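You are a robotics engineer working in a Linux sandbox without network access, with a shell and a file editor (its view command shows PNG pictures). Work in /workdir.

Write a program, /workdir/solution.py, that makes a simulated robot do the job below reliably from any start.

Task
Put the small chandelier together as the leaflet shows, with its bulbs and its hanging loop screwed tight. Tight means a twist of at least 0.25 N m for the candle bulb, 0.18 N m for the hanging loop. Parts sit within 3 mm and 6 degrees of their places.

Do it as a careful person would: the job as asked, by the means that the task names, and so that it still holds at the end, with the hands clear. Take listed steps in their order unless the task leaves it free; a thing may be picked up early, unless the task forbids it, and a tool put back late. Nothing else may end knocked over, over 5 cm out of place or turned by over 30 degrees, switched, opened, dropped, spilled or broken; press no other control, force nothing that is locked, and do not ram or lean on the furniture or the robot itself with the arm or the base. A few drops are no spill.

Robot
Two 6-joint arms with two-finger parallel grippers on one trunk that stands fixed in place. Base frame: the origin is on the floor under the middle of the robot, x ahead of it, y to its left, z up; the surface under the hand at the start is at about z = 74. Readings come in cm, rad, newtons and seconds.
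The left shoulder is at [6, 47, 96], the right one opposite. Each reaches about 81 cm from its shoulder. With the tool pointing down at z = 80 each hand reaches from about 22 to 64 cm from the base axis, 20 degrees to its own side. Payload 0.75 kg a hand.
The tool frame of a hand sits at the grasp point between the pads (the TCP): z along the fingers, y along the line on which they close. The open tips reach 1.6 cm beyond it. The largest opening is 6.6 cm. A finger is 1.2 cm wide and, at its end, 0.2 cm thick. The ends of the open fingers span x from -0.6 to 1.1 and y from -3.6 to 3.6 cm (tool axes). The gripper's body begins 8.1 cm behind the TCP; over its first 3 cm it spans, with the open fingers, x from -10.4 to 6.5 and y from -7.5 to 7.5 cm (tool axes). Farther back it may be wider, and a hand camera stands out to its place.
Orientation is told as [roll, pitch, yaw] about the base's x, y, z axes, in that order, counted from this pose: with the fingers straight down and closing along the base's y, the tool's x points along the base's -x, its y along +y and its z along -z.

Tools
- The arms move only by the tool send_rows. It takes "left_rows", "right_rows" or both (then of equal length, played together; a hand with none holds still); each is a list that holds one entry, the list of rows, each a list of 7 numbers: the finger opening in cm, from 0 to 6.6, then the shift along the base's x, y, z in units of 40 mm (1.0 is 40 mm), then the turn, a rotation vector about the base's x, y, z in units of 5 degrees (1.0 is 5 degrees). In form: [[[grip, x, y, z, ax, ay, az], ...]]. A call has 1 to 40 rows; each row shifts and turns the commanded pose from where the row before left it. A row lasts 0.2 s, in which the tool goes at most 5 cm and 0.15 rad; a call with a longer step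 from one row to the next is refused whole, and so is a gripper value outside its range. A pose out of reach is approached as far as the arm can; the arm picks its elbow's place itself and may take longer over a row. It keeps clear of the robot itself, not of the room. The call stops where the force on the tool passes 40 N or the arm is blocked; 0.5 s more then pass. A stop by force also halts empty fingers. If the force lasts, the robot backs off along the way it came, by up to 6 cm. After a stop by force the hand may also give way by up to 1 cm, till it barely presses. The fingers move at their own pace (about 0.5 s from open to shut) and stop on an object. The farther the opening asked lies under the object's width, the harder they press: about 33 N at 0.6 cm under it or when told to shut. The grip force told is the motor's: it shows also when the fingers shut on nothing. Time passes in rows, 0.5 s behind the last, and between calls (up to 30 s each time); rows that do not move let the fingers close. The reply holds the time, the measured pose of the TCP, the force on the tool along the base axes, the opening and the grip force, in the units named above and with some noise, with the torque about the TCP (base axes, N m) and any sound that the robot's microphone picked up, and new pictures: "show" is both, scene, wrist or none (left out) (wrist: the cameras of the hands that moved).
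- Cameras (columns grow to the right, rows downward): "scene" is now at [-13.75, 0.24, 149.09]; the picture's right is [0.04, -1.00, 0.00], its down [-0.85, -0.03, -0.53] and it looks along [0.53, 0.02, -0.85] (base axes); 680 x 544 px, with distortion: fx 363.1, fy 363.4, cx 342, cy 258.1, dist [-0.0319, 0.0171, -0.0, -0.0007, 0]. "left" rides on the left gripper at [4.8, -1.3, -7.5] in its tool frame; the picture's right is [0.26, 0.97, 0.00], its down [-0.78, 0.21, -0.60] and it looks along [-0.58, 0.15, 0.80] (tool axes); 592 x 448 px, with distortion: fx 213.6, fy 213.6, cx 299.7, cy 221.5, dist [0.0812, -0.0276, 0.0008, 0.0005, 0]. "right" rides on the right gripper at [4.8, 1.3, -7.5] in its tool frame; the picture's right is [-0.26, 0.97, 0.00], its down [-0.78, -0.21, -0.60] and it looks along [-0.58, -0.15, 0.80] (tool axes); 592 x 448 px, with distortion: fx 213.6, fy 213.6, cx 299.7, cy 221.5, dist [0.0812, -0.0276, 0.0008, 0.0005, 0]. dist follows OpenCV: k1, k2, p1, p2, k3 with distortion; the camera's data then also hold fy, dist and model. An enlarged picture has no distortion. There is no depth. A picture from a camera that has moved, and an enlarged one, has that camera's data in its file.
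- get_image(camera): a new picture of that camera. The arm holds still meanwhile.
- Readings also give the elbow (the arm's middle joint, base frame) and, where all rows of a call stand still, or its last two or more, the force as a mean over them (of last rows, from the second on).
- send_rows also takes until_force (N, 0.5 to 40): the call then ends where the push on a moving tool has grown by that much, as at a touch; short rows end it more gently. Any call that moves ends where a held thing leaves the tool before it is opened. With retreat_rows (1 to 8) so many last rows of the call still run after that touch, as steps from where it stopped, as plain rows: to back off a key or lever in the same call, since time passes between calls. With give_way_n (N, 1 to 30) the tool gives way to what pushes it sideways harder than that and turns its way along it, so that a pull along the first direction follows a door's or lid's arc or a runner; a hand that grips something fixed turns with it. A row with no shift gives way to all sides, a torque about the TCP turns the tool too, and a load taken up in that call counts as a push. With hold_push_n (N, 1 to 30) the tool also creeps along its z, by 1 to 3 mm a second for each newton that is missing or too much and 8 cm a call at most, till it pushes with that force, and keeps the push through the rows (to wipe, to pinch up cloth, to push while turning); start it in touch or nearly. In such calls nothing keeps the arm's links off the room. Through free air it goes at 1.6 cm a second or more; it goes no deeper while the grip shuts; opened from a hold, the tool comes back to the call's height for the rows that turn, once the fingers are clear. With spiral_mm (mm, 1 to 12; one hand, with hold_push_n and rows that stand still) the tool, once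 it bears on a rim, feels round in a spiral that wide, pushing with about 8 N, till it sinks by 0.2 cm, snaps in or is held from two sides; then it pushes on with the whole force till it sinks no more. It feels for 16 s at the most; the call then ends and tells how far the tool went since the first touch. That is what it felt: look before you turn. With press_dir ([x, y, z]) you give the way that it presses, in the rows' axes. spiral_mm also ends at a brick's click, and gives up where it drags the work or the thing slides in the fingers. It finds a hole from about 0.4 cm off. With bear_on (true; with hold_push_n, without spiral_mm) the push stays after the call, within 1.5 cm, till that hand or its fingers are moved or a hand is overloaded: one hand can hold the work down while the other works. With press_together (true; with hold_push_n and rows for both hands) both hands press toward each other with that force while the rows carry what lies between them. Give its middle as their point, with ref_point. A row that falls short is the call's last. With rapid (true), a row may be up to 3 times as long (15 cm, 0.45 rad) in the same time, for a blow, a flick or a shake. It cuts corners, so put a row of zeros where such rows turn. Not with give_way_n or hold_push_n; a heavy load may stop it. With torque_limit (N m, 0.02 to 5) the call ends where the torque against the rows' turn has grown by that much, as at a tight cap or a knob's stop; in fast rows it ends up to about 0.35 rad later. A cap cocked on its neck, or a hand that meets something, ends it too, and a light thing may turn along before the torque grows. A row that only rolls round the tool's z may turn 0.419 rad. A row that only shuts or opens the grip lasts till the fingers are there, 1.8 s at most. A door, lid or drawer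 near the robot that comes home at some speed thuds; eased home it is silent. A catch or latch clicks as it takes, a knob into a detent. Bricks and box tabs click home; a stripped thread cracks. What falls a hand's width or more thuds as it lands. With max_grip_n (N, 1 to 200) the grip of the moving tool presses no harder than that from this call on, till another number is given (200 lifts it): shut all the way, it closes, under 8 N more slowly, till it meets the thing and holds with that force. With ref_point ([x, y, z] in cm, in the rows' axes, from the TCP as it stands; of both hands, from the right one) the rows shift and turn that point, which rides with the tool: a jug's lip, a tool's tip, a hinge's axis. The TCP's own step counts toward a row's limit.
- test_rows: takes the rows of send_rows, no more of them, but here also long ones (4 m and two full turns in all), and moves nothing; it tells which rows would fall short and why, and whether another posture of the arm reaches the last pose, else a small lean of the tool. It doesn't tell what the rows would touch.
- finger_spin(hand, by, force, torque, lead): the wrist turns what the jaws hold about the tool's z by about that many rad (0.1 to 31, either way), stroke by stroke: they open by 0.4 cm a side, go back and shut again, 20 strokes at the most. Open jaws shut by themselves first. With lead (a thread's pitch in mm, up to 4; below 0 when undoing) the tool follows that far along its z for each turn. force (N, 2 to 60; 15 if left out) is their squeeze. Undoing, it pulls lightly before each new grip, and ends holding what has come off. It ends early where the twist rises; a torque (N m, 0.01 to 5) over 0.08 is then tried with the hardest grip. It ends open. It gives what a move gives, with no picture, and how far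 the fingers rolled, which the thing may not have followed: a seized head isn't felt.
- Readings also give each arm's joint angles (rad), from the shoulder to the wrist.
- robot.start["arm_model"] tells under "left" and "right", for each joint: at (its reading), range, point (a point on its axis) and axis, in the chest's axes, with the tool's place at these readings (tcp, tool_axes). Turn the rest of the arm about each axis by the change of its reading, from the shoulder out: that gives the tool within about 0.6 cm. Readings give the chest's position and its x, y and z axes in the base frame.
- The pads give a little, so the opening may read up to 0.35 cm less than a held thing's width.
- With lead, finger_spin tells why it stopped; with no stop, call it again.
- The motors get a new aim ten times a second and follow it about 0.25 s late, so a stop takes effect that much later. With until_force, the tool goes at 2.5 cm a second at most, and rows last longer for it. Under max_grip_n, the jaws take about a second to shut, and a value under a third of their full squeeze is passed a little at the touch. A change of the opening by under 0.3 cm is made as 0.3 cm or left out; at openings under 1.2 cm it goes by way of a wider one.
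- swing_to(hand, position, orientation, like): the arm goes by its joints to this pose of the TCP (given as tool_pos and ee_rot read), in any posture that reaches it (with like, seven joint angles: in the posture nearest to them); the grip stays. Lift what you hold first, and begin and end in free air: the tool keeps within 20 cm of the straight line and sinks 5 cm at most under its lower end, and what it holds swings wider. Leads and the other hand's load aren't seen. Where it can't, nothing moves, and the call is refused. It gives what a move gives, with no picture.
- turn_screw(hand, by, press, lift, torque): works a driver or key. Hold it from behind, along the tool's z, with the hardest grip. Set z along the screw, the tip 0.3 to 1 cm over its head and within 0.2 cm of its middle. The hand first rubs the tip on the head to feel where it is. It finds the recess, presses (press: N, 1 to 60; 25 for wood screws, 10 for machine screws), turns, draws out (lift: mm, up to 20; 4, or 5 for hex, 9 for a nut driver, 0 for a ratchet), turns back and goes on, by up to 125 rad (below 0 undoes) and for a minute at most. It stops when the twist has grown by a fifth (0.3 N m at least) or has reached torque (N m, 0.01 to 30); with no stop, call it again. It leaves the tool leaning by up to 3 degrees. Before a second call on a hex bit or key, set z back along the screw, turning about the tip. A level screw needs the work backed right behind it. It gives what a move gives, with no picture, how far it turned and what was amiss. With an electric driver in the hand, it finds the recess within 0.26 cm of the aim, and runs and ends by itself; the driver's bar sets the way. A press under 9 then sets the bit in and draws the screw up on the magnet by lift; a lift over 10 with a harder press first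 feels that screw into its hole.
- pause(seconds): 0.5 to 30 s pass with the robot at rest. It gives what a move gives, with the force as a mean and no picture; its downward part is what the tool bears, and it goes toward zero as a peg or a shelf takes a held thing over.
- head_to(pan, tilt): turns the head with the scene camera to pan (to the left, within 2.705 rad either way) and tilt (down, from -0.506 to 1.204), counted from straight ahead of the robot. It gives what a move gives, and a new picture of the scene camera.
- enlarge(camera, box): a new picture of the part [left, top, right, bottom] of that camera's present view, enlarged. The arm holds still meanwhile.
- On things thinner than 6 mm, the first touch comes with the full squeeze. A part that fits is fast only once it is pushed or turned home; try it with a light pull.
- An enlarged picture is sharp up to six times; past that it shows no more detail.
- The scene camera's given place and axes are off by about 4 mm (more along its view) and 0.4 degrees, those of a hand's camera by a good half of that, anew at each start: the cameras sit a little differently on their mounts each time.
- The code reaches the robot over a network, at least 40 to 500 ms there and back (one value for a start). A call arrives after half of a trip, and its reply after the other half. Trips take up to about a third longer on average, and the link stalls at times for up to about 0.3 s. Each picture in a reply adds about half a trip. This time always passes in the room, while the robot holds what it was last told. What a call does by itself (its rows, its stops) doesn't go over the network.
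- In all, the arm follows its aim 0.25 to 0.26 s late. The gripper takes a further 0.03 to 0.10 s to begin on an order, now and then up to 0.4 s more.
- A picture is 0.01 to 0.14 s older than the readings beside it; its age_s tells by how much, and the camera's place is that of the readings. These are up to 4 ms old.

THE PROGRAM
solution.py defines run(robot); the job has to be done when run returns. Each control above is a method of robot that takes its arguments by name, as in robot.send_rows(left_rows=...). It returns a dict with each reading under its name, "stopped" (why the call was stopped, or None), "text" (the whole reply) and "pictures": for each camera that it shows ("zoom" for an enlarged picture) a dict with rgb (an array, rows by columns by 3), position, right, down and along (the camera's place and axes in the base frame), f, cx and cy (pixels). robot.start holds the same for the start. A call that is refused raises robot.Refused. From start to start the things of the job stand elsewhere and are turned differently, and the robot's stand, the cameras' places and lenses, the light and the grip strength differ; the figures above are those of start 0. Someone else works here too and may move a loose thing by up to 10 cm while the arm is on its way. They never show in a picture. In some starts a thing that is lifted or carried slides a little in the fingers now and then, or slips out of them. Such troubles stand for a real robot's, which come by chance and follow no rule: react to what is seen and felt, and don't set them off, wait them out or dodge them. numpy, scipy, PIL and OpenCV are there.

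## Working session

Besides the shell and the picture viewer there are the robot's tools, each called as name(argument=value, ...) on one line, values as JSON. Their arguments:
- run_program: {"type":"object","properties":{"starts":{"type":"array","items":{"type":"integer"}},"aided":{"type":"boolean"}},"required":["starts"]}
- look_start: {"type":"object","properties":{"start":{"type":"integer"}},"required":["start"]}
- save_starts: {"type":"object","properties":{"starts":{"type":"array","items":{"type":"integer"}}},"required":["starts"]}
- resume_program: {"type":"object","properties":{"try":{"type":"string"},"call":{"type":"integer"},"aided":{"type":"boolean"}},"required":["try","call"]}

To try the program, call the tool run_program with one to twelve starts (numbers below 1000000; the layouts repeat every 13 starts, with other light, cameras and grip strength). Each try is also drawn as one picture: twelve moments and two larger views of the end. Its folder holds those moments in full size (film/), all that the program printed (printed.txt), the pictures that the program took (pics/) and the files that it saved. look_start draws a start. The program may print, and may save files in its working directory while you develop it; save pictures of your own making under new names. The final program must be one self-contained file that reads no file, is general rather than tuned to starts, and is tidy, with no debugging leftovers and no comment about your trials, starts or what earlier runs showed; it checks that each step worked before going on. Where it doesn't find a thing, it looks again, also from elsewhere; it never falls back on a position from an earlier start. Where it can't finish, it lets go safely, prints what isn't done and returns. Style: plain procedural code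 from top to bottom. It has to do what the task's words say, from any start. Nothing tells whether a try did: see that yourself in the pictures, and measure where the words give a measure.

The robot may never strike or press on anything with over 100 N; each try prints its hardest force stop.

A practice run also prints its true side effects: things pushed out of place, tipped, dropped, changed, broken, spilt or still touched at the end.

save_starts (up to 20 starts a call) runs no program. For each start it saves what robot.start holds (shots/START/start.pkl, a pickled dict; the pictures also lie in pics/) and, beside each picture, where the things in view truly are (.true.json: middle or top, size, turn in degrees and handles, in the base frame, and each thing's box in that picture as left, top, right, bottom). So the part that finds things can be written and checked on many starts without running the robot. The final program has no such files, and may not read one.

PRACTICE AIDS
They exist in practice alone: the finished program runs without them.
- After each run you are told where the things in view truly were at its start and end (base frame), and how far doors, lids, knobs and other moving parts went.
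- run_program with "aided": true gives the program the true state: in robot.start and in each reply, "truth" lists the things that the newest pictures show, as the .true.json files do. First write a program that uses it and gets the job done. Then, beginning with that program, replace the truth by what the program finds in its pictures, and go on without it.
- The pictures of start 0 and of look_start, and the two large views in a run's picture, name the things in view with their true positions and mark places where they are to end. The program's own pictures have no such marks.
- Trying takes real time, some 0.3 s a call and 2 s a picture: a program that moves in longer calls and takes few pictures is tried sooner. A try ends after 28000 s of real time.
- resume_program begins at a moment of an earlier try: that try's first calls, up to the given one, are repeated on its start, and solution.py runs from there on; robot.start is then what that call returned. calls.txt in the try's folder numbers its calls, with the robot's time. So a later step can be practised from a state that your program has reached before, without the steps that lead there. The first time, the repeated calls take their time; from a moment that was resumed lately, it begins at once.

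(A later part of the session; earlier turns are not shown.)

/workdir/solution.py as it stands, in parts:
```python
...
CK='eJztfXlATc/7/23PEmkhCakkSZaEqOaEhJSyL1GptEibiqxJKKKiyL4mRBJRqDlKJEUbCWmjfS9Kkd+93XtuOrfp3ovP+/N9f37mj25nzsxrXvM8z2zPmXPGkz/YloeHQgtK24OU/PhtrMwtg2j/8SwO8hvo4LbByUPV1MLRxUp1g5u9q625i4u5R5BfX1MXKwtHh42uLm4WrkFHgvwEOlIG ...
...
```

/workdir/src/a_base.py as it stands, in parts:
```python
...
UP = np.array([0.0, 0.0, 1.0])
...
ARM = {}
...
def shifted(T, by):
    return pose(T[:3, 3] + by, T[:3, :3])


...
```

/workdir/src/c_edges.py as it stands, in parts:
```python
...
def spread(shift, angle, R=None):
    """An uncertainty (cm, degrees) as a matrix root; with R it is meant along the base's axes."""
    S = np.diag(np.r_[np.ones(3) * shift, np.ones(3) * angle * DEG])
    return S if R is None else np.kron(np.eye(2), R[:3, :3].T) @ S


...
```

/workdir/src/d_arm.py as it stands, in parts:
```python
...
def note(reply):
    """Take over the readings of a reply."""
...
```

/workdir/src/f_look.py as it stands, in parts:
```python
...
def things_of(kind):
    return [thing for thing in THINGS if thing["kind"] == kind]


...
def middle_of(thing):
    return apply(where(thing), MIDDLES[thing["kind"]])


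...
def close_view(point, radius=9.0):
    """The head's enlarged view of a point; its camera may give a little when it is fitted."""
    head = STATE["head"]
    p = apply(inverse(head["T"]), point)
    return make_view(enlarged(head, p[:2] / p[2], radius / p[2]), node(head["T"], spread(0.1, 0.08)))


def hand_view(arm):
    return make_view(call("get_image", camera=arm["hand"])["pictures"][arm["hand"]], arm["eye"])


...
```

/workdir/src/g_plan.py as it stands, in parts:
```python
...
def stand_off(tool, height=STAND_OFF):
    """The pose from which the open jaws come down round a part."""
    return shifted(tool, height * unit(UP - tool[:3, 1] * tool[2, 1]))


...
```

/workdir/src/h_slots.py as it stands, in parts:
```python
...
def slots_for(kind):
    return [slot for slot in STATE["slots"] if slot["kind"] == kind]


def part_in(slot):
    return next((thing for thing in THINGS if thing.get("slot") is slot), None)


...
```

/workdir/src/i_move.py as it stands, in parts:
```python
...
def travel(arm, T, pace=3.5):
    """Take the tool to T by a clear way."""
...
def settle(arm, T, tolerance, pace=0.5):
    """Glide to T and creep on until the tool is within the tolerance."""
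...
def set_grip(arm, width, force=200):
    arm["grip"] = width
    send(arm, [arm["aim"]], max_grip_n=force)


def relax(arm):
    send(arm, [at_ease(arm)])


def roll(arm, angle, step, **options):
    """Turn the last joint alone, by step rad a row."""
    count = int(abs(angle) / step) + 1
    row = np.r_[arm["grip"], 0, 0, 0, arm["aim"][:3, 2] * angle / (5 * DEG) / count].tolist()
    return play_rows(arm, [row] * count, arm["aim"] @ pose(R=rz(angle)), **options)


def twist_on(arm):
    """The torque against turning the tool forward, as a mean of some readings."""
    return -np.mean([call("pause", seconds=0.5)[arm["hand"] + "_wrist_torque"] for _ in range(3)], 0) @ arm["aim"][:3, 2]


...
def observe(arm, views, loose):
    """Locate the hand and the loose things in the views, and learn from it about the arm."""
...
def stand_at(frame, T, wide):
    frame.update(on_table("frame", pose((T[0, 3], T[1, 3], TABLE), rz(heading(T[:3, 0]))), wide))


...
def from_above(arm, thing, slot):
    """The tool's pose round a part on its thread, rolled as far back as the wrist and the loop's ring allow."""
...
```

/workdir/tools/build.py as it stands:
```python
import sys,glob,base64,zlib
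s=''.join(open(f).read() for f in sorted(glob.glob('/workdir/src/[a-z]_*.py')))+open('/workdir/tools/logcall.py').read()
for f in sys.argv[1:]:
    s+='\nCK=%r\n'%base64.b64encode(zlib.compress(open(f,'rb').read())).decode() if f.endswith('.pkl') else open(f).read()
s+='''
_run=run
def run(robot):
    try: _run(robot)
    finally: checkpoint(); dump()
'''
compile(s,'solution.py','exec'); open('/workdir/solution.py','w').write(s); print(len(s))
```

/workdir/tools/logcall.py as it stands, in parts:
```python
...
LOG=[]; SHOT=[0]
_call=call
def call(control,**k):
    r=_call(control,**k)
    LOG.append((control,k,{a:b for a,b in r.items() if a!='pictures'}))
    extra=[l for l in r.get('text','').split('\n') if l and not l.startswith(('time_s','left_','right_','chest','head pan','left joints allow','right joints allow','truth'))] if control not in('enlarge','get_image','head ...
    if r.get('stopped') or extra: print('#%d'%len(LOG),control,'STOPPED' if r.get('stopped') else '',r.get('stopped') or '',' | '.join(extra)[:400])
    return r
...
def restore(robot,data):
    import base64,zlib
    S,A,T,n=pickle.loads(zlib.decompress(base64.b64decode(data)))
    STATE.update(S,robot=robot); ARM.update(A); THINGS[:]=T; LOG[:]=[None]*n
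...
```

```bash
cd /workdir; cut -c1-150 runs/025_start2/printed.txt | head -110
```

```text
<class '__main__.Refused'>
#150 CARRY loop left [26.55 16.27 76.51] -> [35.37  2.65 89.27] lean -0.00 0.00
#153 obs  [0.01 -0.13 0.02|0.0 0.1 -0.0] lo [0.02 -0.10 -0.00|0.0 -0.0 1.4] ['38/40']
#157 pinched loop 2.28 [-0.13 0.01 0.02|0.1 -0.2 -0.0]
#161 obs  [0.02 0.04 0.06|0.1 -0.0 0.1] lo [-0.03 0.03 0.16|0.5 -0.7 -0.9] fr [0.03 0.04 0.01|-0.2 -0.2 -0.0] ['52/52', '468/530']
#164 obs  [0.06 0.11 0.05|-0.2 -0.1 0.1] lo [0.02 -0.01 -0.05|-0.3 0.6 -0.1] fr [-0.12 0.08 0.01|-0.2 -0.1 -0.0] ['43/43', '479/525']
#172   in 8 [-0.04  0.   -0.31] -0.00
#175 down 2 [ 0.01 -0.01 -0.07] 0.00 0.37
#179   rolled 2.80 -0.00 2.28 [35.18  2.71 90.8 ]
#183 obs  [0.19 0.07 0.02|0.1 -0.4 0.1] fr [0.02 -0.19 0.01|-0.2 -0.2 -0.1] lo [-0.01 0.00 0.00|-0.0 -0.3 -0.3] ['517/578', '63/67']
#183 STROKE loop 5.50 0.20 False 0.05 [-0.52 -0.62 1.89|-0.4 -2.0 0.9]
#189 pinched loop 2.28 [-0.02 0.07 -0.07|0.0 0.1 -0.1]
#194   rolled 2.79 -0.00 2.28 [35.53  2.5  90.88]
#198 obs  [0.14 0.07 0.02|-0.0 -0.2 0.1] fr [0.01 -0.00 0.01|-0.2 -0.2 -0.0] lo [0.01 0.00 0.00|0.1 0.2 -0.1] ['516/578', '67/71']
#198 STROKE loop 3.10 0.27 False 0.03 [-0.40 -0.18 0.44|0.3 -0.2 0.5]
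#204 pinched loop 2.28 [-0.01 -0.01 0.00|-0.0 0.0 0.0]
#209   rolled 2.79 0.03 2.28 [35.42  2.54 90.9 ]
#213 obs  [0.15 0.05 0.01|-0.0 -0.4 0.1] fr [-0.02 -0.01 0.01|-0.2 -0.2 -0.0] lo [-0.02 -0.00 0.02|-0.0 -0.2 -0.4] ['519/579', '69/73']
#213 STROKE loop 3.13 0.33 False 0.03 [-0.18 0.60 0.24|-0.5 0.7 -0.9]
#219 pinched loop 2.28 [0.01 -0.01 0.00|-0.1 0.1 0.0]
#224   rolled 2.80 0.01 2.28 [35.49  2.5  90.79]
#228 obs  [0.16 0.06 0.03|-0.1 -0.3 0.1] fr [-0.02 0.00 0.01|-0.2 -0.2 -0.0] lo [0.01 0.00 0.01|0.1 0.3 0.4] ['515/578', '64/70']
#228 STROKE loop 3.15 0.40 False 0.02 [-0.03 0.67 0.55|-1.0 -0.2 -1.0]
#234 pinched loop 2.28 [-0.03 -0.02 0.02|-0.0 0.0 0.0]
#239   rolled 2.79 0.03 2.28 [35.46  2.51 90.66]
#243 obs  [0.16 0.07 0.01|-0.1 -0.3 0.1] fr [-0.00 -0.01 0.01|-0.2 -0.2 0.0] lo [-0.02 -0.01 0.01|-0.0 -0.4 -0.3] ['522/578', '60/65']
#243 STROKE loop 3.14 0.46 False 0.03 [-0.20 1.04 0.21|-1.2 0.1 -0.9]
#249 pinched loop 2.28 [-0.06 -0.03 0.06|0.0 0.1 0.0]
#254   rolled 2.79 0.05 2.28 [35.46  2.52 90.56]
#258 obs  [0.14 0.08 0.01|-0.1 -0.4 0.1] fr [-0.01 0.00 0.01|-0.2 -0.2 -0.0] lo [0.01 0.00 0.02|0.1 0.3 0.1] ['517/579', '63/68']
#258 STROKE loop 3.14 0.52 False 0.02 [-0.28 0.21 2.01|-1.5 -1.9 -0.6]
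#264 pinched loop 2.28 [0.06 0.02 -0.09|-0.1 -0.1 -0.1]
#269   rolled 0.35 0.06 2.28 [35.43  2.6  90.69]
#275   rolled 2.81 0.04 2.28 [35.51  2.45 90.64]
#279 obs  [0.18 0.11 0.04|-0.1 -0.2 0.1] fr [-0.03 -0.01 0.00|-0.2 -0.1 -0.0] lo [-0.02 -0.00 0.00|-0.1 -0.4 0.2] ['514/579', '56/60']
#279 STROKE loop 3.15 0.59 False 0.01 [-0.33 -0.02 2.51|-1.0 -2.5 -2.4]
#287 pinched loop 2.28 [-0.01 0.05 0.01|-0.0 0.0 -0.1]
#289 send_rows STOPPED stopped in row 34 (left hand): the torque grew by the amount asked; the commanded pose is now the measured one stopped in row 3
#292   rolled 0.46 -0.10 2.28 [35.45  2.45 90.46]
#296   rolled 0.47 0.20 2.28 [35.46  2.44 90.46]
#300   rolled 0.48 0.17 2.28 [35.46  2.44 90.46]
#304   rolled 0.49 0.20 2.28 [35.46  2.44 90.46]
#308   rolled 0.50 0.22 2.28 [35.46  2.44 90.46]
#312   rolled 0.51 0.21 2.28 [35.46  2.44 90.46]
#316   rolled 0.52 0.21 2.28 [35.46  2.44 90.46]
#320   rolled 0.54 0.22 2.28 [35.46  2.44 90.46]
#324   rolled 0.55 0.20 2.28 [35.46  2.44 90.46]
#328   rolled 0.56 0.21 2.28 [35.46  2.44 90.46]
#332   rolled 0.58 0.19 2.28 [35.46  2.44 90.46]
#336   rolled 0.59 0.21 2.28 [35.46  2.44 90.46]
#340   rolled 0.61 0.20 2.28 [35.46  2.44 90.46]
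#344   rolled 0.61 0.17 2.28 [35.45  2.44 90.46]
#348   rolled 0.63 0.14 2.28 [35.45  2.44 90.46]
#352   rolled 0.65 0.14 2.28 [35.45  2.42 90.46]
#356   rolled 0.67 0.14 2.24 [35.45  2.41 90.46]
#360   rolled 0.69 0.08 2.24 [35.45  2.41 90.46]
#361 send_rows STOPPED stopped in row 11 (left hand): the torque grew by the amount asked; the commanded pose is now the measured one stopped in row 1
#364   rolled 0.91 -0.17 2.14 [35.34  2.32 90.45]
#368   rolled 0.92 0.16 2.14 [35.34  2.31 90.41]
#372   rolled 0.93 0.19 2.14 [35.34  2.32 90.42]
#376   rolled 0.94 0.24 2.14 [35.34  2.33 90.42]
#380   rolled 0.95 0.27 2.14 [35.34  2.32 90.42]
#384 obs  [-0.11 -0.07 0.00|-0.1 -0.0 -0.2] fr [-0.01 0.17 0.01|-0.2 -0.1 0.1] lo [0.01 -0.00 0.02|0.1 -0.3 22.9] ['496/532', '64/66']
#384 STROKE loop 1.29 0.59 True 0.01 [1.30 0.82 0.98|-3.1 -0.1 -4.4]
#385 CARRY cup left [43.58 29.06 74.82] -> [41.51 -7.44 78.59] lean -20.00 0.00
#388 obs  [-0.11 -0.09 0.09|-0.5 0.4 -0.2] cu [0.01 -0.03 -0.00|-0.0 0.0 -0.0] ['82/86']
#391 pinched cup 5.47 [-0.04 0.03 0.08|0.0 -0.2 -0.1]
#395 obs  [-0.06 -0.05 0.02|0.0 -0.2 -0.1] cu [0.02 0.07 0.11|-4.6 0.7 -0.1] fr [0.09 -0.11 0.01|-0.2 -0.1 -0.2] ['109/128', '271/291']
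#398 obs  [-0.04 -0.01 0.03|0.1 -0.1 -0.0] cu [-0.01 -0.02 0.02|-0.2 0.5 -0.0] fr [0.00 -0.01 0.00|-0.2 -0.1 0.0] ['97/110', '266/280']
#411   in 13 [-0.03  0.05 -0.51] 0.04
#412 down 0 [0.06 0.04 0.2 ] 0.01 0.53
#418 obs  [-0.04 -0.03 0.08|0.1 -0.1 0.0] cu [0.03 0.00 -0.18|-3.6 2.6 -0.0] fr [-0.01 0.01 0.01|-0.1 0.0 0.0] ['75/94', '303/330']
#418 RESULT cup [0.14 0.02 0.04] 3.96
#418 CARRY cup left [61.67 21.42 74.81] -> [41.02 12.98 78.59] lean 20.00 0.00
#420 obs  [0.27 0.07 0.26|0.3 -0.5 0.1] cu [-0.01 -0.05 -0.00|0.0 -0.0 0.0] ['72/72']
#424 pinched cup 5.30 [-0.02 -0.08 0.15|0.0 -0.1 -0.1]
#428 obs  [-0.01 0.04 -0.03|-0.2 -0.2 0.2] cu [-0.00 -0.05 0.06|1.7 -4.2 2.5] fr [0.10 0.03 0.00|-0.1 -0.2 0.1] ['128/165', '318/349']
#431 obs  [0.08 -0.07 -0.14|-0.6 0.2 -0.3] cu [0.02 -0.00 -0.09|0.8 -0.5 -0.0] fr [-0.01 0.01 0.01|-0.1 -0.2 0.0] ['140/176', '323/347']
#442   in 11 [ 0.04  0.09 -0.29] 0.08
#443 down 0 [-0.01 -0.02  0.31] 0.00 0.54
#449 obs  [-0.02 0.02 0.00|-0.2 -0.2 0.1] cu [0.03 -0.04 -0.19|-0.0 -0.6 -0.0] fr [0.04 -0.01 0.00|-0.1 -0.0 0.0] ['120/137', '390/416']
#449 RESULT cup [-0.    0.06  0.13] 0.74
#449 CARRY cup left [63.22  9.42 74.82] -> [23.69  2.35 78.52] lean 41.00 0.00
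#451 obs  [-0.01 -0.02 0.11|-0.0 0.0 -0.0] cu [-0.16 -0.01 0.00|0.0 -0.0 0.0] ['72/72']
#456 pinched cup 5.44 [0.00 0.01 0.00|-0.1 -0.0 0.2]
#461 obs  [-0.03 0.07 0.05|-0.2 -0.4 -0.2] cu [-0.07 -0.00 0.18|-1.7 -0.1 -0.1] fr [-0.11 0.06 0.00|-0.3 -0.1 -0.1] ['138/158', '269/290']
#464 obs  [0.02 0.14 0.10|-0.1 -0.2 -0.0] cu [0.01 -0.00 -0.02|0.1 -0.3 -0.1] fr [-0.07 0.07 0.01|-0.3 -0.0 0.0] ['142/163', '246/265']
#480   in 16 [-0.04 -0.   -0.3 ] 0.05
#482 down 1 [-0.04  0.    0.15] 0.01 0.51
#488 obs  [0.12 0.13 -0.05|-0.4 -0.3 -0.2] cu [0.00 0.10 -0.25|-1.9 1.6 -0.0] fr [-0.03 0.01 0.00|-0.1 -0.0 0.0] ['98/109', '307/323']
#488 RESULT cup [-0.17 -0.01 -0.09] 2.89
#488 CARRY bulb right [ 33.07 -19.5   75.57] -> [ 30.68 -12.68  74.47] lean 75.00 0.00
#493 obs  [0.11 0.30 0.03|0.2 -0.1 0.1] bu [-0.00 -0.23 -0.00|0.2 -0.0 -0.1] ['66/69']
#496 pinched bulb 3.13 [-0.05 0.06 0.03|-0.2 -0.2 0.1]
#500 obs  [0.02 -0.10 0.06|0.1 0.0 -0.2] bu [-0.05 -0.01 -0.02|-0.3 1.0 -0.0] ['122/151']
#508 obs  [0.35 -0.38 -0.24|0.0 0.3 -0.6] bu [0.26 -0.45 0.90|-0.8 0.0 0.2] ['71/158']
#508 obs  [0.09 -0.21 0.00|0.1 0.0 -0.3] bu [0.01 -0.12 -0.03|-1.1 0.1 -0.0] ['149/153']
#508 CARRY bulb left [27.88 -9.43 75.64] -> [40.77 13.03 81.54] lean 75.00 0.00
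#512 obs  [0.04 -0.25 0.01|-0.2 -0.1 -0.3] bu [-0.00 0.03 0.01|-0.2 -0.0 -0.0] ['72/72']
#516 pinched bulb 3.13 [-0.00 -0.10 0.00|0.1 -0.4 -0.0]
#520 obs  [0.02 -0.03 0.01|0.0 0.0 0.1] bu [-0.04 0.08 0.06|0.9 1.3 0.0] fr [0.12 -0.17 0.02|-0.2 -0.2 0.0] ['166/179', '308/334']
#523 obs  [0.05 -0.01 0.00|0.0 -0.1 0.1] bu [0.01 -0.02 -0.01|-0.1 0.1 0.0] fr [0.01 -0.01 0.01|-0.2 -0.2 0.0] ['159/178', '322/340']
#534   in 11 [ 0.01  0.05 -0.33] 0.04
#538 down 3 [-0.02  0.01 -0.07] 0.01 0.46
#544 obs  [0.01 -0.04 -0.08|-0.1 0.1 -0.0] bu [-0.10 0.04 -0.03|0.1 0.4 -0.0] fr [0.02 0.02 0.02|0.0 -0.1 -0.0] ['125/141', '300/334']
#544 RESULT bulb [ 0.07 -0.04 -0.12] 0.08
#546 obs  [-0.01 -0.02 0.04|-0.1 -0.0 -0.0] fr [-0.01 0.00 -0.00|-0.1 0.1 -0.0] ['76/90']
#549 pinched bulb 3.16 [-0.18 -0.03 0.21|-0.2 -0.5 0.0]
#554   rolled 2.79 0.09 3.16 [40.9  13.12 85.91]
#558 obs  [0.01 -0.06 0.03|0.2 -0.2 0.1] fr [0.05 0.04 0.01|-0.1 -0.3 0.0] bu [-0.02 0.02 0.01|-0.2 -0.1 0.0] ['299/328', '122/135']
```

View /workdir/runs/025_start2/film.png

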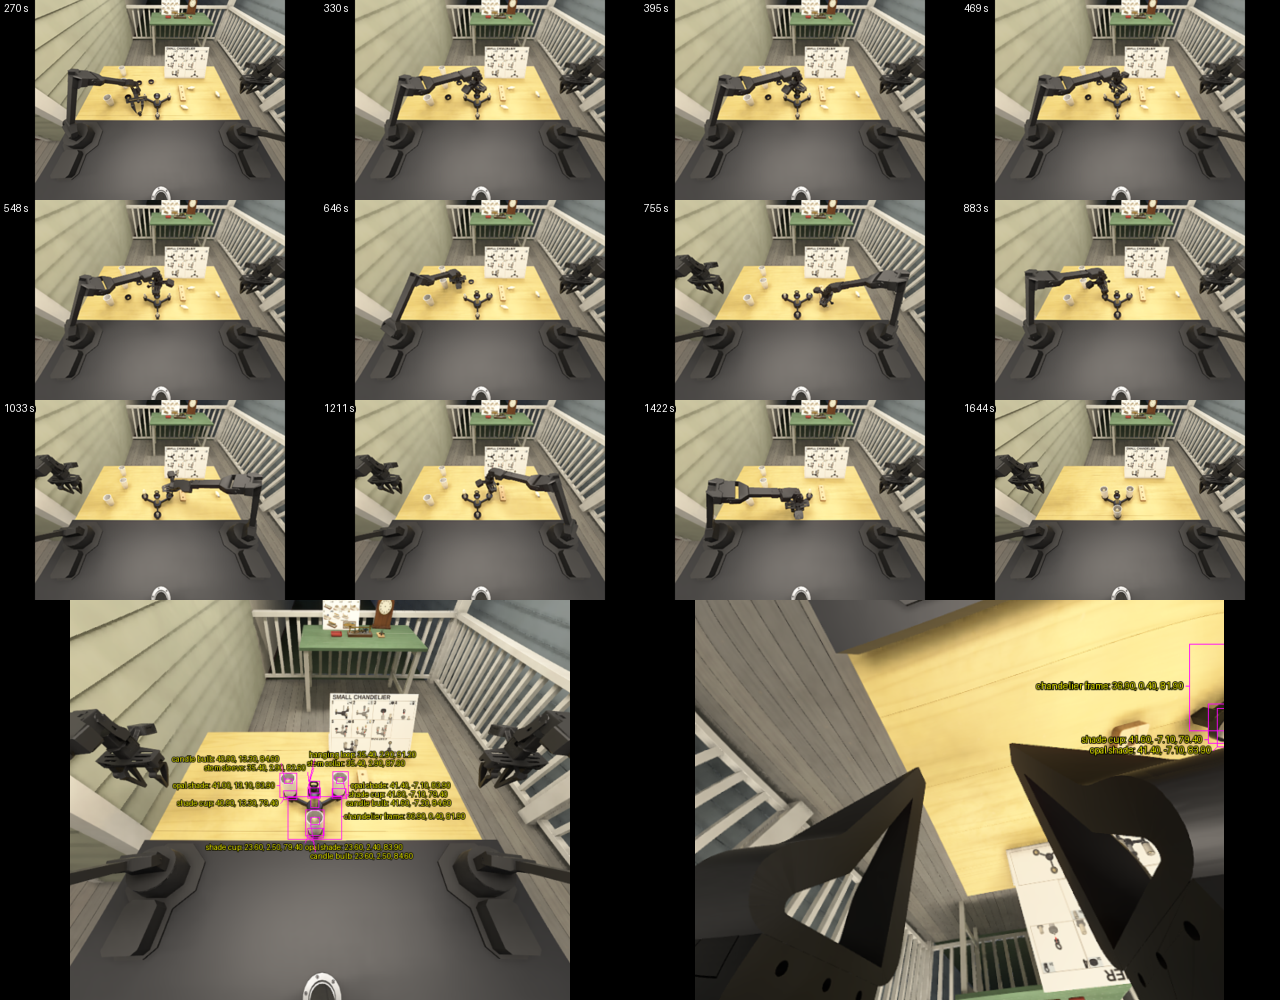

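```bash
cd /workdir && tail -n +111 runs/025_start2/printed.txt | grep -v " obs " | cut -c1-100 | head -90
```

```text
#558 STROKE bulb 5.58 0.36 False 0.01 [0.90 -0.09 2.73|-1.9 -0.7 -0.3]
#564 pinched bulb 3.16 [0.01 -0.01 -0.01|0.0 0.1 -0.0]
#570   rolled 2.80 0.00 3.16 [41.05 13.11 85.82]
#574 STROKE bulb 5.60 0.59 False 0.04 [0.73 -0.29 3.23|-2.4 -0.7 0.5]
#581 pinched bulb 3.16 [0.03 -0.04 -0.05|-0.1 0.1 -0.1]
#586   rolled -1.10 0.04 3.16 [40.96 13.11 85.7 ]
#593   rolled 2.80 0.04 3.16 [40.93 13.11 85.53]
#597 STROKE bulb 5.60 0.83 False 0.03 [0.47 0.20 1.73|-2.5 0.2 0.7]
#603 pinched bulb 3.16 [-0.03 -0.11 -0.01|0.2 -0.1 0.1]
#606 send_rows STOPPED stopped in row 36 (left hand): the torque grew by the amount asked; the comma
#609   rolled -0.99 -0.06 3.16 [41.   13.12 85.46]
#613   rolled -0.98 0.16 3.16 [41.   13.12 85.46]
#617   rolled -0.96 0.27 3.16 [41.   13.12 85.46]
#621   rolled -0.95 0.26 3.16 [41.   13.12 85.46]
#625   rolled -0.94 0.30 3.16 [41.   13.12 85.46]
#629   rolled -0.93 0.30 3.16 [41.   13.12 85.46]
#633   rolled -0.91 0.31 3.16 [41.   13.12 85.46]
#637   rolled -0.91 0.30 3.16 [41.   13.12 85.46]
#641   rolled -0.90 0.33 3.16 [41.   13.12 85.46]
#645 STROKE bulb 1.90 0.93 True 0.02 [-0.49 0.87 0.10|0.7 2.0 1.1]
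#646 CARRY bulb right [ 54.13 -29.05  75.55] -> [41.61 -7.31 81.52] lean -32.00 0.00
#656 pinched bulb 3.16 [0.09 -0.03 0.04|-0.2 0.3 -0.0]
#679   in 16 [ 0.01  0.01 -0.33] 0.04
#683 down 3 [ 0.06  0.06 -0.06] 0.00 0.44
#689 RESULT bulb [ 0.11  0.05 -0.17] 0.15
#694 pinched bulb 3.16 [-0.02 0.03 0.12|-0.0 0.0 0.0]
#699   rolled 2.79 0.01 3.16 [41.64 -7.45 85.93]
#703 STROKE bulb 5.58 0.42 False 0.05 [1.83 -6.42 15.18|1.0 -6.8 -4.0]
#711 pinched bulb 3.16 [-0.00 0.01 0.00|-0.0 0.0 0.0]
#716   rolled 2.65 0.01 3.16 [41.57 -7.44 85.63]
#720   rolled 2.80 -0.01 3.16 [41.58 -7.45 85.62]
#724 STROKE bulb 5.61 0.54 False 0.04 [2.11 -5.91 17.10|0.2 -10.5 -3.1]
#731 pinched bulb 3.16 [-0.02 -0.01 -0.00|-0.0 -0.0 0.0]
#736   rolled 0.02 0.05 3.16 [41.54 -7.54 85.62]
#742   rolled 2.80 0.05 3.16 [41.61 -7.39 85.49]
#746 STROKE bulb 5.61 0.78 False 0.03 [1.99 -7.57 17.27|-0.2 -11.8 -0.9]
#752 pinched bulb 3.16 [0.04 0.03 -0.11|-0.3 0.2 0.1]
#755 send_rows STOPPED stopped in row 34 (right hand): the torque grew by the amount asked; the comm
#758   rolled -1.01 -0.15 3.16 [41.6  -7.5  85.51]
#762   rolled -1.00 0.15 3.16 [41.6  -7.5  85.51]
#766   rolled -0.99 0.25 3.16 [41.6  -7.49 85.5 ]
#770   rolled -0.98 0.28 3.16 [41.6  -7.5  85.51]
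#774   rolled -0.96 0.23 3.16 [41.6 -7.5 85.5]
#778   rolled -0.96 0.26 3.16 [41.59 -7.5  85.5 ]
#782   rolled -0.94 0.22 3.16 [41.59 -7.51 85.5 ]
#786   rolled -0.93 0.33 3.16 [41.59 -7.5  85.5 ]
#790   rolled -0.92 0.27 3.16 [41.6  -7.49 85.5 ]
#794   rolled -0.90 0.28 3.16 [41.59 -7.5  85.5 ]
#798   rolled -0.90 0.31 3.16 [41.59 -7.49 85.5 ]
#802   rolled -0.88 0.27 3.16 [41.59 -7.49 85.5 ]
#806   rolled -0.87 0.36 3.16 [41.59 -7.49 85.51]
#810 STROKE bulb 1.92 0.88 True 0.02 [2.40 -9.25 19.42|-1.6 -13.7 -0.4]
#811 CARRY bulb right [ 46.3  -52.27  75.67] -> [23.62  2.23 81.48] lean -55.00 0.00
#819 pinched bulb 3.13 [0.01 -0.01 -0.01|0.0 0.0 0.0]
#842   in 15 [ 0.04 -0.02 -0.28] 0.01
#844 down 1 [-0.02 -0.   -0.04] 0.00 0.36
#850 RESULT bulb [ 0.11  0.01 -0.11] 0.56
#857 pinched bulb 3.13 [-0.03 0.18 0.29|-0.0 -0.5 0.5]
#862   rolled 2.79 0.00 3.03 [23.4   2.28 85.55]
#866 STROKE bulb 5.59 0.41 False 0.02 [-1.71 0.51 -3.37|0.9 4.7 1.8]
#874 pinched bulb 3.16 [-0.10 0.01 0.12|-0.1 -0.6 0.0]
#880   rolled 2.80 -0.02 3.16 [23.42  2.34 85.46]
#884 STROKE bulb 5.60 0.59 False 0.02 [-1.80 1.56 -2.98|0.5 3.7 1.5]
#892 pinched bulb 3.16 [0.00 0.02 -0.00|-0.0 -0.1 0.1]
#897   rolled -1.23 0.05 3.16 [23.58  2.28 85.58]
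#905   rolled 2.78 -0.00 3.16 [23.39  2.33 85.38]
#909 STROKE bulb 5.58 0.95 False 0.02 [-1.52 3.66 -4.10|0.3 5.0 0.3]
#916 pinched bulb 3.16 [0.01 -0.01 0.00|0.1 -0.1 0.2]
#919 send_rows STOPPED stopped in row 35 (left hand): the torque grew by the amount asked; the comma
#922   rolled -0.97 -0.01 3.16 [23.49  2.26 85.24]
#926   rolled -0.96 0.22 3.16 [23.49  2.26 85.24]
#930   rolled -0.94 0.23 3.16 [23.49  2.26 85.24]
#934   rolled -0.93 0.25 3.16 [23.49  2.26 85.24]
#938   rolled -0.92 0.27 3.16 [23.49  2.26 85.24]
#942   rolled -0.91 0.28 3.16 [23.49  2.27 85.24]
#946   rolled -0.90 0.30 3.16 [23.49  2.27 85.24]
#950   rolled -0.88 0.28 3.16 [23.49  2.27 85.24]
#954   rolled -0.88 0.29 3.16 [23.49  2.27 85.24]
#958   rolled -0.86 0.30 3.16 [23.49  2.27 85.24]
#962   rolled -0.85 0.34 3.16 [23.49  2.27 85.24]
#966 STROKE bulb 1.95 1.05 True 0.02 [-2.98 3.64 -3.91|0.6 5.9 2.7]
#967 CARRY shade left [36.91 42.35 78.9 ] -> [41.47 -7.43 78.84] lean 32.00 0.00
#973 pinched shade 5.64 [-0.08 0.00 0.09|0.2 0.2 0.1]
#986   in 5 [-0.06  0.02 -0.42] -0.00
#987 down 0 [0.05 0.   0.2 ] 0.00 0.35
#993 RESULT shade [-0.01 -0.15  0.22] 0.03
#993 CARRY shade left [56.5  33.91 78.91] -> [40.95 13.   78.84] lean -0.00 0.00
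#998 pinched shade 5.64 [-0.02 0.02 0.06|-0.2 0.0 -0.1]
#1017   in 11 [ 0.09 -0.11 -0.29] 0.00
#1019 down 1 [-0.02 -0.16  0.09] 0.01 0.42
```

```bash
cd /workdir && python - <<'E'
import pickle,numpy as np
np.set_printoptions(precision=3,suppress=True,linewidth=200)
L=pickle.load(open('runs/025_start2/log.pkl','rb'))
for h,a,b in (('left',289,380),('left',606,641),('right',755,806),('left',919,962)):
    M=np.array([L[i-1][2][h+'_wrist_torque'][2] for i in range(a,b+1)]).reshape(-1,4)
    print(M.T, M[2:12].mean(0), L[b-1][2][h+'_grip_force'])
print(L[295][2]['text'][:600])
E
```

```text
[[-0.05  0.21  0.22  0.22  0.24  0.29  0.29  0.28  0.21  0.23  0.23  0.22  0.19  0.19  0.17  0.19  0.14  0.09 -0.13  0.21  0.25  0.27  0.32]
 [-0.09  0.21  0.2   0.19  0.23  0.18  0.23  0.24  0.25  0.21  0.22  0.25  0.21  0.18  0.14  0.14  0.14  0.1  -0.21  0.16  0.21  0.25  0.27]
 [-0.1   0.23  0.17  0.23  0.23  0.24  0.21  0.23  0.2   0.23  0.19  0.19  0.18  0.18  0.15  0.15  0.13  0.06 -0.14  0.18  0.19  0.27  0.27]
 [-0.1   0.18  0.17  0.2   0.22  0.23  0.21  0.22  0.17  0.21  0.17  0.2   0.23  0.15  0.15  0.16  0.18  0.09 -0.15  0.17  0.19  0.23  0.29]] [0.243 0.22  0.212 0.2  ] 32.6
[[-0.03  0.2   0.29  0.25  0.29  0.31  0.34  0.32  0.3 ]
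 [-0.03  0.18  0.29  0.27  0.28  0.32  0.32  0.31  0.34]
 [-0.02  0.19  0.28  0.28  0.3   0.3   0.34  0.32  0.34]
 [-0.03  0.23  0.25  0.25  0.34  0.3   0.31  0.3   0.34]] [0.3   0.304 0.309 0.299] 22.4
[[-0.13  0.21  0.28  0.37  0.28  0.28  0.28  0.36  0.29  0.34  0.33  0.34  0.39]
 [-0.16  0.19  0.25  0.3   0.29  0.24  0.26  0.37  0.32  0.31  0.29  0.34  0.37]
 [-0.11  0.19  0.25  0.28  0.25  0.3   0.24  0.35  0.24  0.32  0.34  0.29  0.4 ]
 [-0.1   0.19  0.29  0.34  0.25  0.28  0.24  0.32  0.27  0.3   0.31  0.29  0.38]] [0.315 0.297 0.286 0.289] 22.9
[[-0.04  0.22  0.21  0.27  0.26  0.32  0.3   0.31  0.33  0.38  0.35]
 [ 0.01  0.23  0.24  0.23  0.3   0.3   0.35  0.31  0.31  0.29  0.38]
 [-0.02  0.25  0.26  0.31  0.27  0.33  0.31  0.3   0.33  0.36  0.36]
 [ 0.02  0.25  0.26  0.27  0.31  0.29  0.3   0.31  0.31  0.32  0.34]] [0.303 0.301 0.314 0.301] 23.1
time_s: 495.6
left_tool_pos: [35.37, 2.36, 90.31]
left_ee_rot: [0.052, -0.007, -1.485]
left_ft_force: [2.8, -3.8, 0.7]
left_mean force: [2.54, -3.63, 0.94]
left_wrist_torque: [0.13, 0.38, 0.18]
left_grip_width: 2.28
left_grip_force: 33.4
left_joint angles: [1.005, 0.672, 0.0, 1.086, -0.045, 1.356, -0.471]
left_elbow: [18.5, 27.29, 115.8]
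right_tool_pos: [25.96, -48.92, 103.81]
right_ee_rot: [0.002, 0.0, -0.006]
right_ft_force: [0.1, 0.5, -0.3]
right_mean force: [0.38, 0.58, -0.57]
right_wrist_torque: [-0.11, -0.18, 0.01]
right_grip_width: 3.71
right_grip_force: 0.0
right_joint angles: [-0.098,
```

```bash
cd /workdir && python - <<'E'
p='/workdir/tools/logcall.py'; s=open(p).read()
s=s.replace("import pickle\n","import pickle,time\n")
s=s.replace("""    r=_call(control,**k)
    LOG.append((control,k,{a:b for a,b in r.items() if a!='pictures'}))""","""    t0=time.time(); r=_call(control,**k)
    LOG.append((control,k,dict({a:b for a,b in r.items() if a!='pictures'},t0=t0,t1=time.time(),cpu=time.process_time())))""")
s=s.replace("print('#%d'%len(LOG),control,'STOPPED' if r.get('stopped') else '',r.get('stopped') or '',' | '.join(extra)[:400])","print('#%d'%len(LOG),control,'STOPPED' if r.get('stopped') else '',' | '.join(extra).replace('; the commanded pose is now the measured one','')[:400])")
s=s.replace("'truth'))]","'truth','stops so far'))]")
open(p,'w').write(s)
E
cat > tmp/exp.py <<'E'
def run(robot):
    restore(robot,CK); note(robot.start)
    arm=ARM['left']; slot=slots_for('loop')[0]; thing=part_in(slot); frame=things_of('frame')[0]
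    for higher,top in((2.25,.32),(2.9,.45)):
        tool=shifted(from_above(arm,thing,slot),higher*UP)
        if higher<2.5: travel(arm,stand_off(tool,3))
        settle(arm,tool,0.1)
        set_grip(arm,0); print('width',arm['width'])
        for k in range(25):
            roll(arm,0.025,0.03); t=twist_on(arm); print(k,'%.3f %.3f %.2f'%(arm['q'][5],t,arm['width']),arm['T'][:3,3])
            if t>top: break
        relax(arm); set_grip(arm,4.8)
        thing['spread']=spread([0.03,0.03,0.2],[1,1,15]); stand_at(frame,frame['T'],0.3)
        observe(arm,[hand_view(arm),close_view(middle_of(thing),12)],[frame,thing])
E
python tools/build.py runs/025_start2/ck0385.pkl tmp/exp.py
```

```text
126420
```

resume_program(try="025_start2", call=385)

```text
start 2: the program ran to its end; ended at 683 s after 81 calls; force stops 0; side effects: none; picture: runs/026_start2/film.png
truly, at the start (base frame, cm): chandelier frame middle [39.4, 3.0, 81.9], turned -127.0 degrees; shade cup middle [61.3, 21.5, 74.8], turned 87.0 degrees; opal shade middle [74.3, 39.4, 78.9], turned 126.0 degrees; shade cup middle [43.4, 29.1, 74.8], turned 63.0 degrees; opal shade middle [56.2, 33.9, 78.9], turned 32.0 degrees; shade cup middle [62.9, 9.6, 74.8], turned -96.0 degrees; opal shade middle [36.8, 42.3, 78.9], turned -3.0 degrees; stem sleeve middle [37.9, -27.1, 78.0], turned -2.0 degrees; stem collar middle [56.4, -40.1, 75.0], turned 103.0 degrees; candle bulb middle [33.0, -19.1, 75.6], turned 84.0 degrees; candle bulb middle [62.8, -5.4, 75.6], turned 95.0 degrees; candle bulb middle [53.9, -28.6, 75.6], turned 58.0 degrees; hanging loop middle [39.7, -35.9, 74.9], turned -175.0 degrees; bulb block middle [48.5, -19.5, 75.1], turned 0.0 degrees
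truly, at the end (base frame, cm): chandelier frame middle [36.8, 0.4, 81.9], turned -149.0 degrees; shade cup middle [61.3, 21.5, 74.8], turned 87.0 degrees; opal shade middle [74.3, 39.4, 78.9], turned 126.0 degrees; shade cup middle [43.4, 29.1, 74.8], turned 63.0 degrees; opal shade middle [56.2, 33.9, 78.9], turned 32.0 degrees; shade cup middle [62.9, 9.6, 74.8], turned -96.0 degrees; opal shade middle [36.8, 42.3, 78.9], turned -3.0 degrees; stem sleeve middle [35.3, 3.0, 82.6], turned 152.0 degrees; stem collar middle [35.3, 3.0, 87.6], turned 161.0 degrees; candle bulb middle [33.1, -19.1, 75.6], turned 84.0 degrees; candle bulb middle [46.3, -51.7, 75.6], turned 95.0 degrees; candle bulb middle [53.9, -28.6, 75.6], turned 58.0 degrees; hanging loop middle [35.3, 3.0, 91.2], turned 81.0 degrees; bulb block middle [48.5, -19.5, 75.1], turned 0.0 degrees
width 0.58
0 -2.573 0.080 0.58 [35.34  2.55 92.51]
1 -2.552 0.109 0.58 [35.35  2.56 92.51]
2 -2.523 0.110 0.58 [35.37  2.57 92.52]
3 -2.506 0.165 0.58 [35.38  2.57 92.52]
4 -2.486 0.222 0.61 [35.4   2.59 92.53]
5 -2.463 0.268 0.61 [35.42  2.58 92.53]
6 -2.447 0.305 0.61 [35.42  2.57 92.53]
7 -2.424 0.324 0.61 [35.42  2.57 92.52]
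#425 obs  [0.00 0.05 0.04|0.0 -0.1 0.1] fr [0.13 -0.01 0.01|-0.2 -0.2 0.0] lo [-0.03 0.00 0.11|-0.1 -1.4 -1.9] ['530/593', '39/54']
#433 settled 6 [-0.09 -0.   -0.22]
width 0.44
0 -2.537 0.005 0.41 [35.28  2.75 93.3 ]
1 -2.525 0.116 0.41 [35.17  2.83 93.34]
2 -2.511 0.245 0.41 [35.19  2.83 93.34]
3 -2.497 0.358 0.41 [35.2   2.83 93.34]
4 -2.476 0.383 0.41 [35.2   2.83 93.34]
5 -2.459 0.444 0.41 [35.21  2.84 93.32]
6 -2.436 0.452 0.41 [35.21  2.84 93.32]
#466 obs  [-0.02 0.02 0.02|-0.0 0.0 0.1] fr [0.00 0.12 0.01|-0.2 -0.2 -0.6] lo [0.02 -0.00 -0.07|-0.1 1.3 -4.5] ['528/584', '40/56']
```

```bash
cd /workdir
cat > tools/timing.py <<'E'
import pickle,sys,glob,numpy as np,collections
L=[e for e in pickle.load(open(glob.glob('/workdir/runs/'+sys.argv[1]+'*')[0]+'/log.pkl','rb')) if e]
D=collections.defaultdict(list)
for n,k,r in L:
    rows=len((k.get('left_rows') or k.get('right_rows') or [[]])[0])
    D[n+('' if not rows else '1' if rows==1 else 'few' if rows<10 else 'many')].append((r['t1']-r['t0'],rows))
for n,v in D.items(): v=np.array(v); print(n,len(v),'total %.0f each %.2f rows %d'%(v[:,0].sum(),v[:,0].mean(),v[:,1].sum()))
print('between %.0f'%sum(b[2]['t0']-a[2]['t1'] for a,b in zip(L,L[1:])),'cpu %.0f'%L[-1][2]['cpu'],'all %.0f'%(L[-1][2]['t1']-L[0][2]['t0']))
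E
python tools/timing.py 026
```

```text
swing_to 1 total 0 each 0.44 rows 0
send_rowsmany 1 total 3 each 3.25 rows 29
send_rowsfew 2 total 2 each 0.91 rows 9
send_rows1 28 total 25 each 0.89 rows 28
pause 45 total 64 each 1.41 rows 0
get_image 2 total 1 each 0.48 rows 0
enlarge 2 total 1 each 0.51 rows 0
between 1 cpu 2 all 97
```

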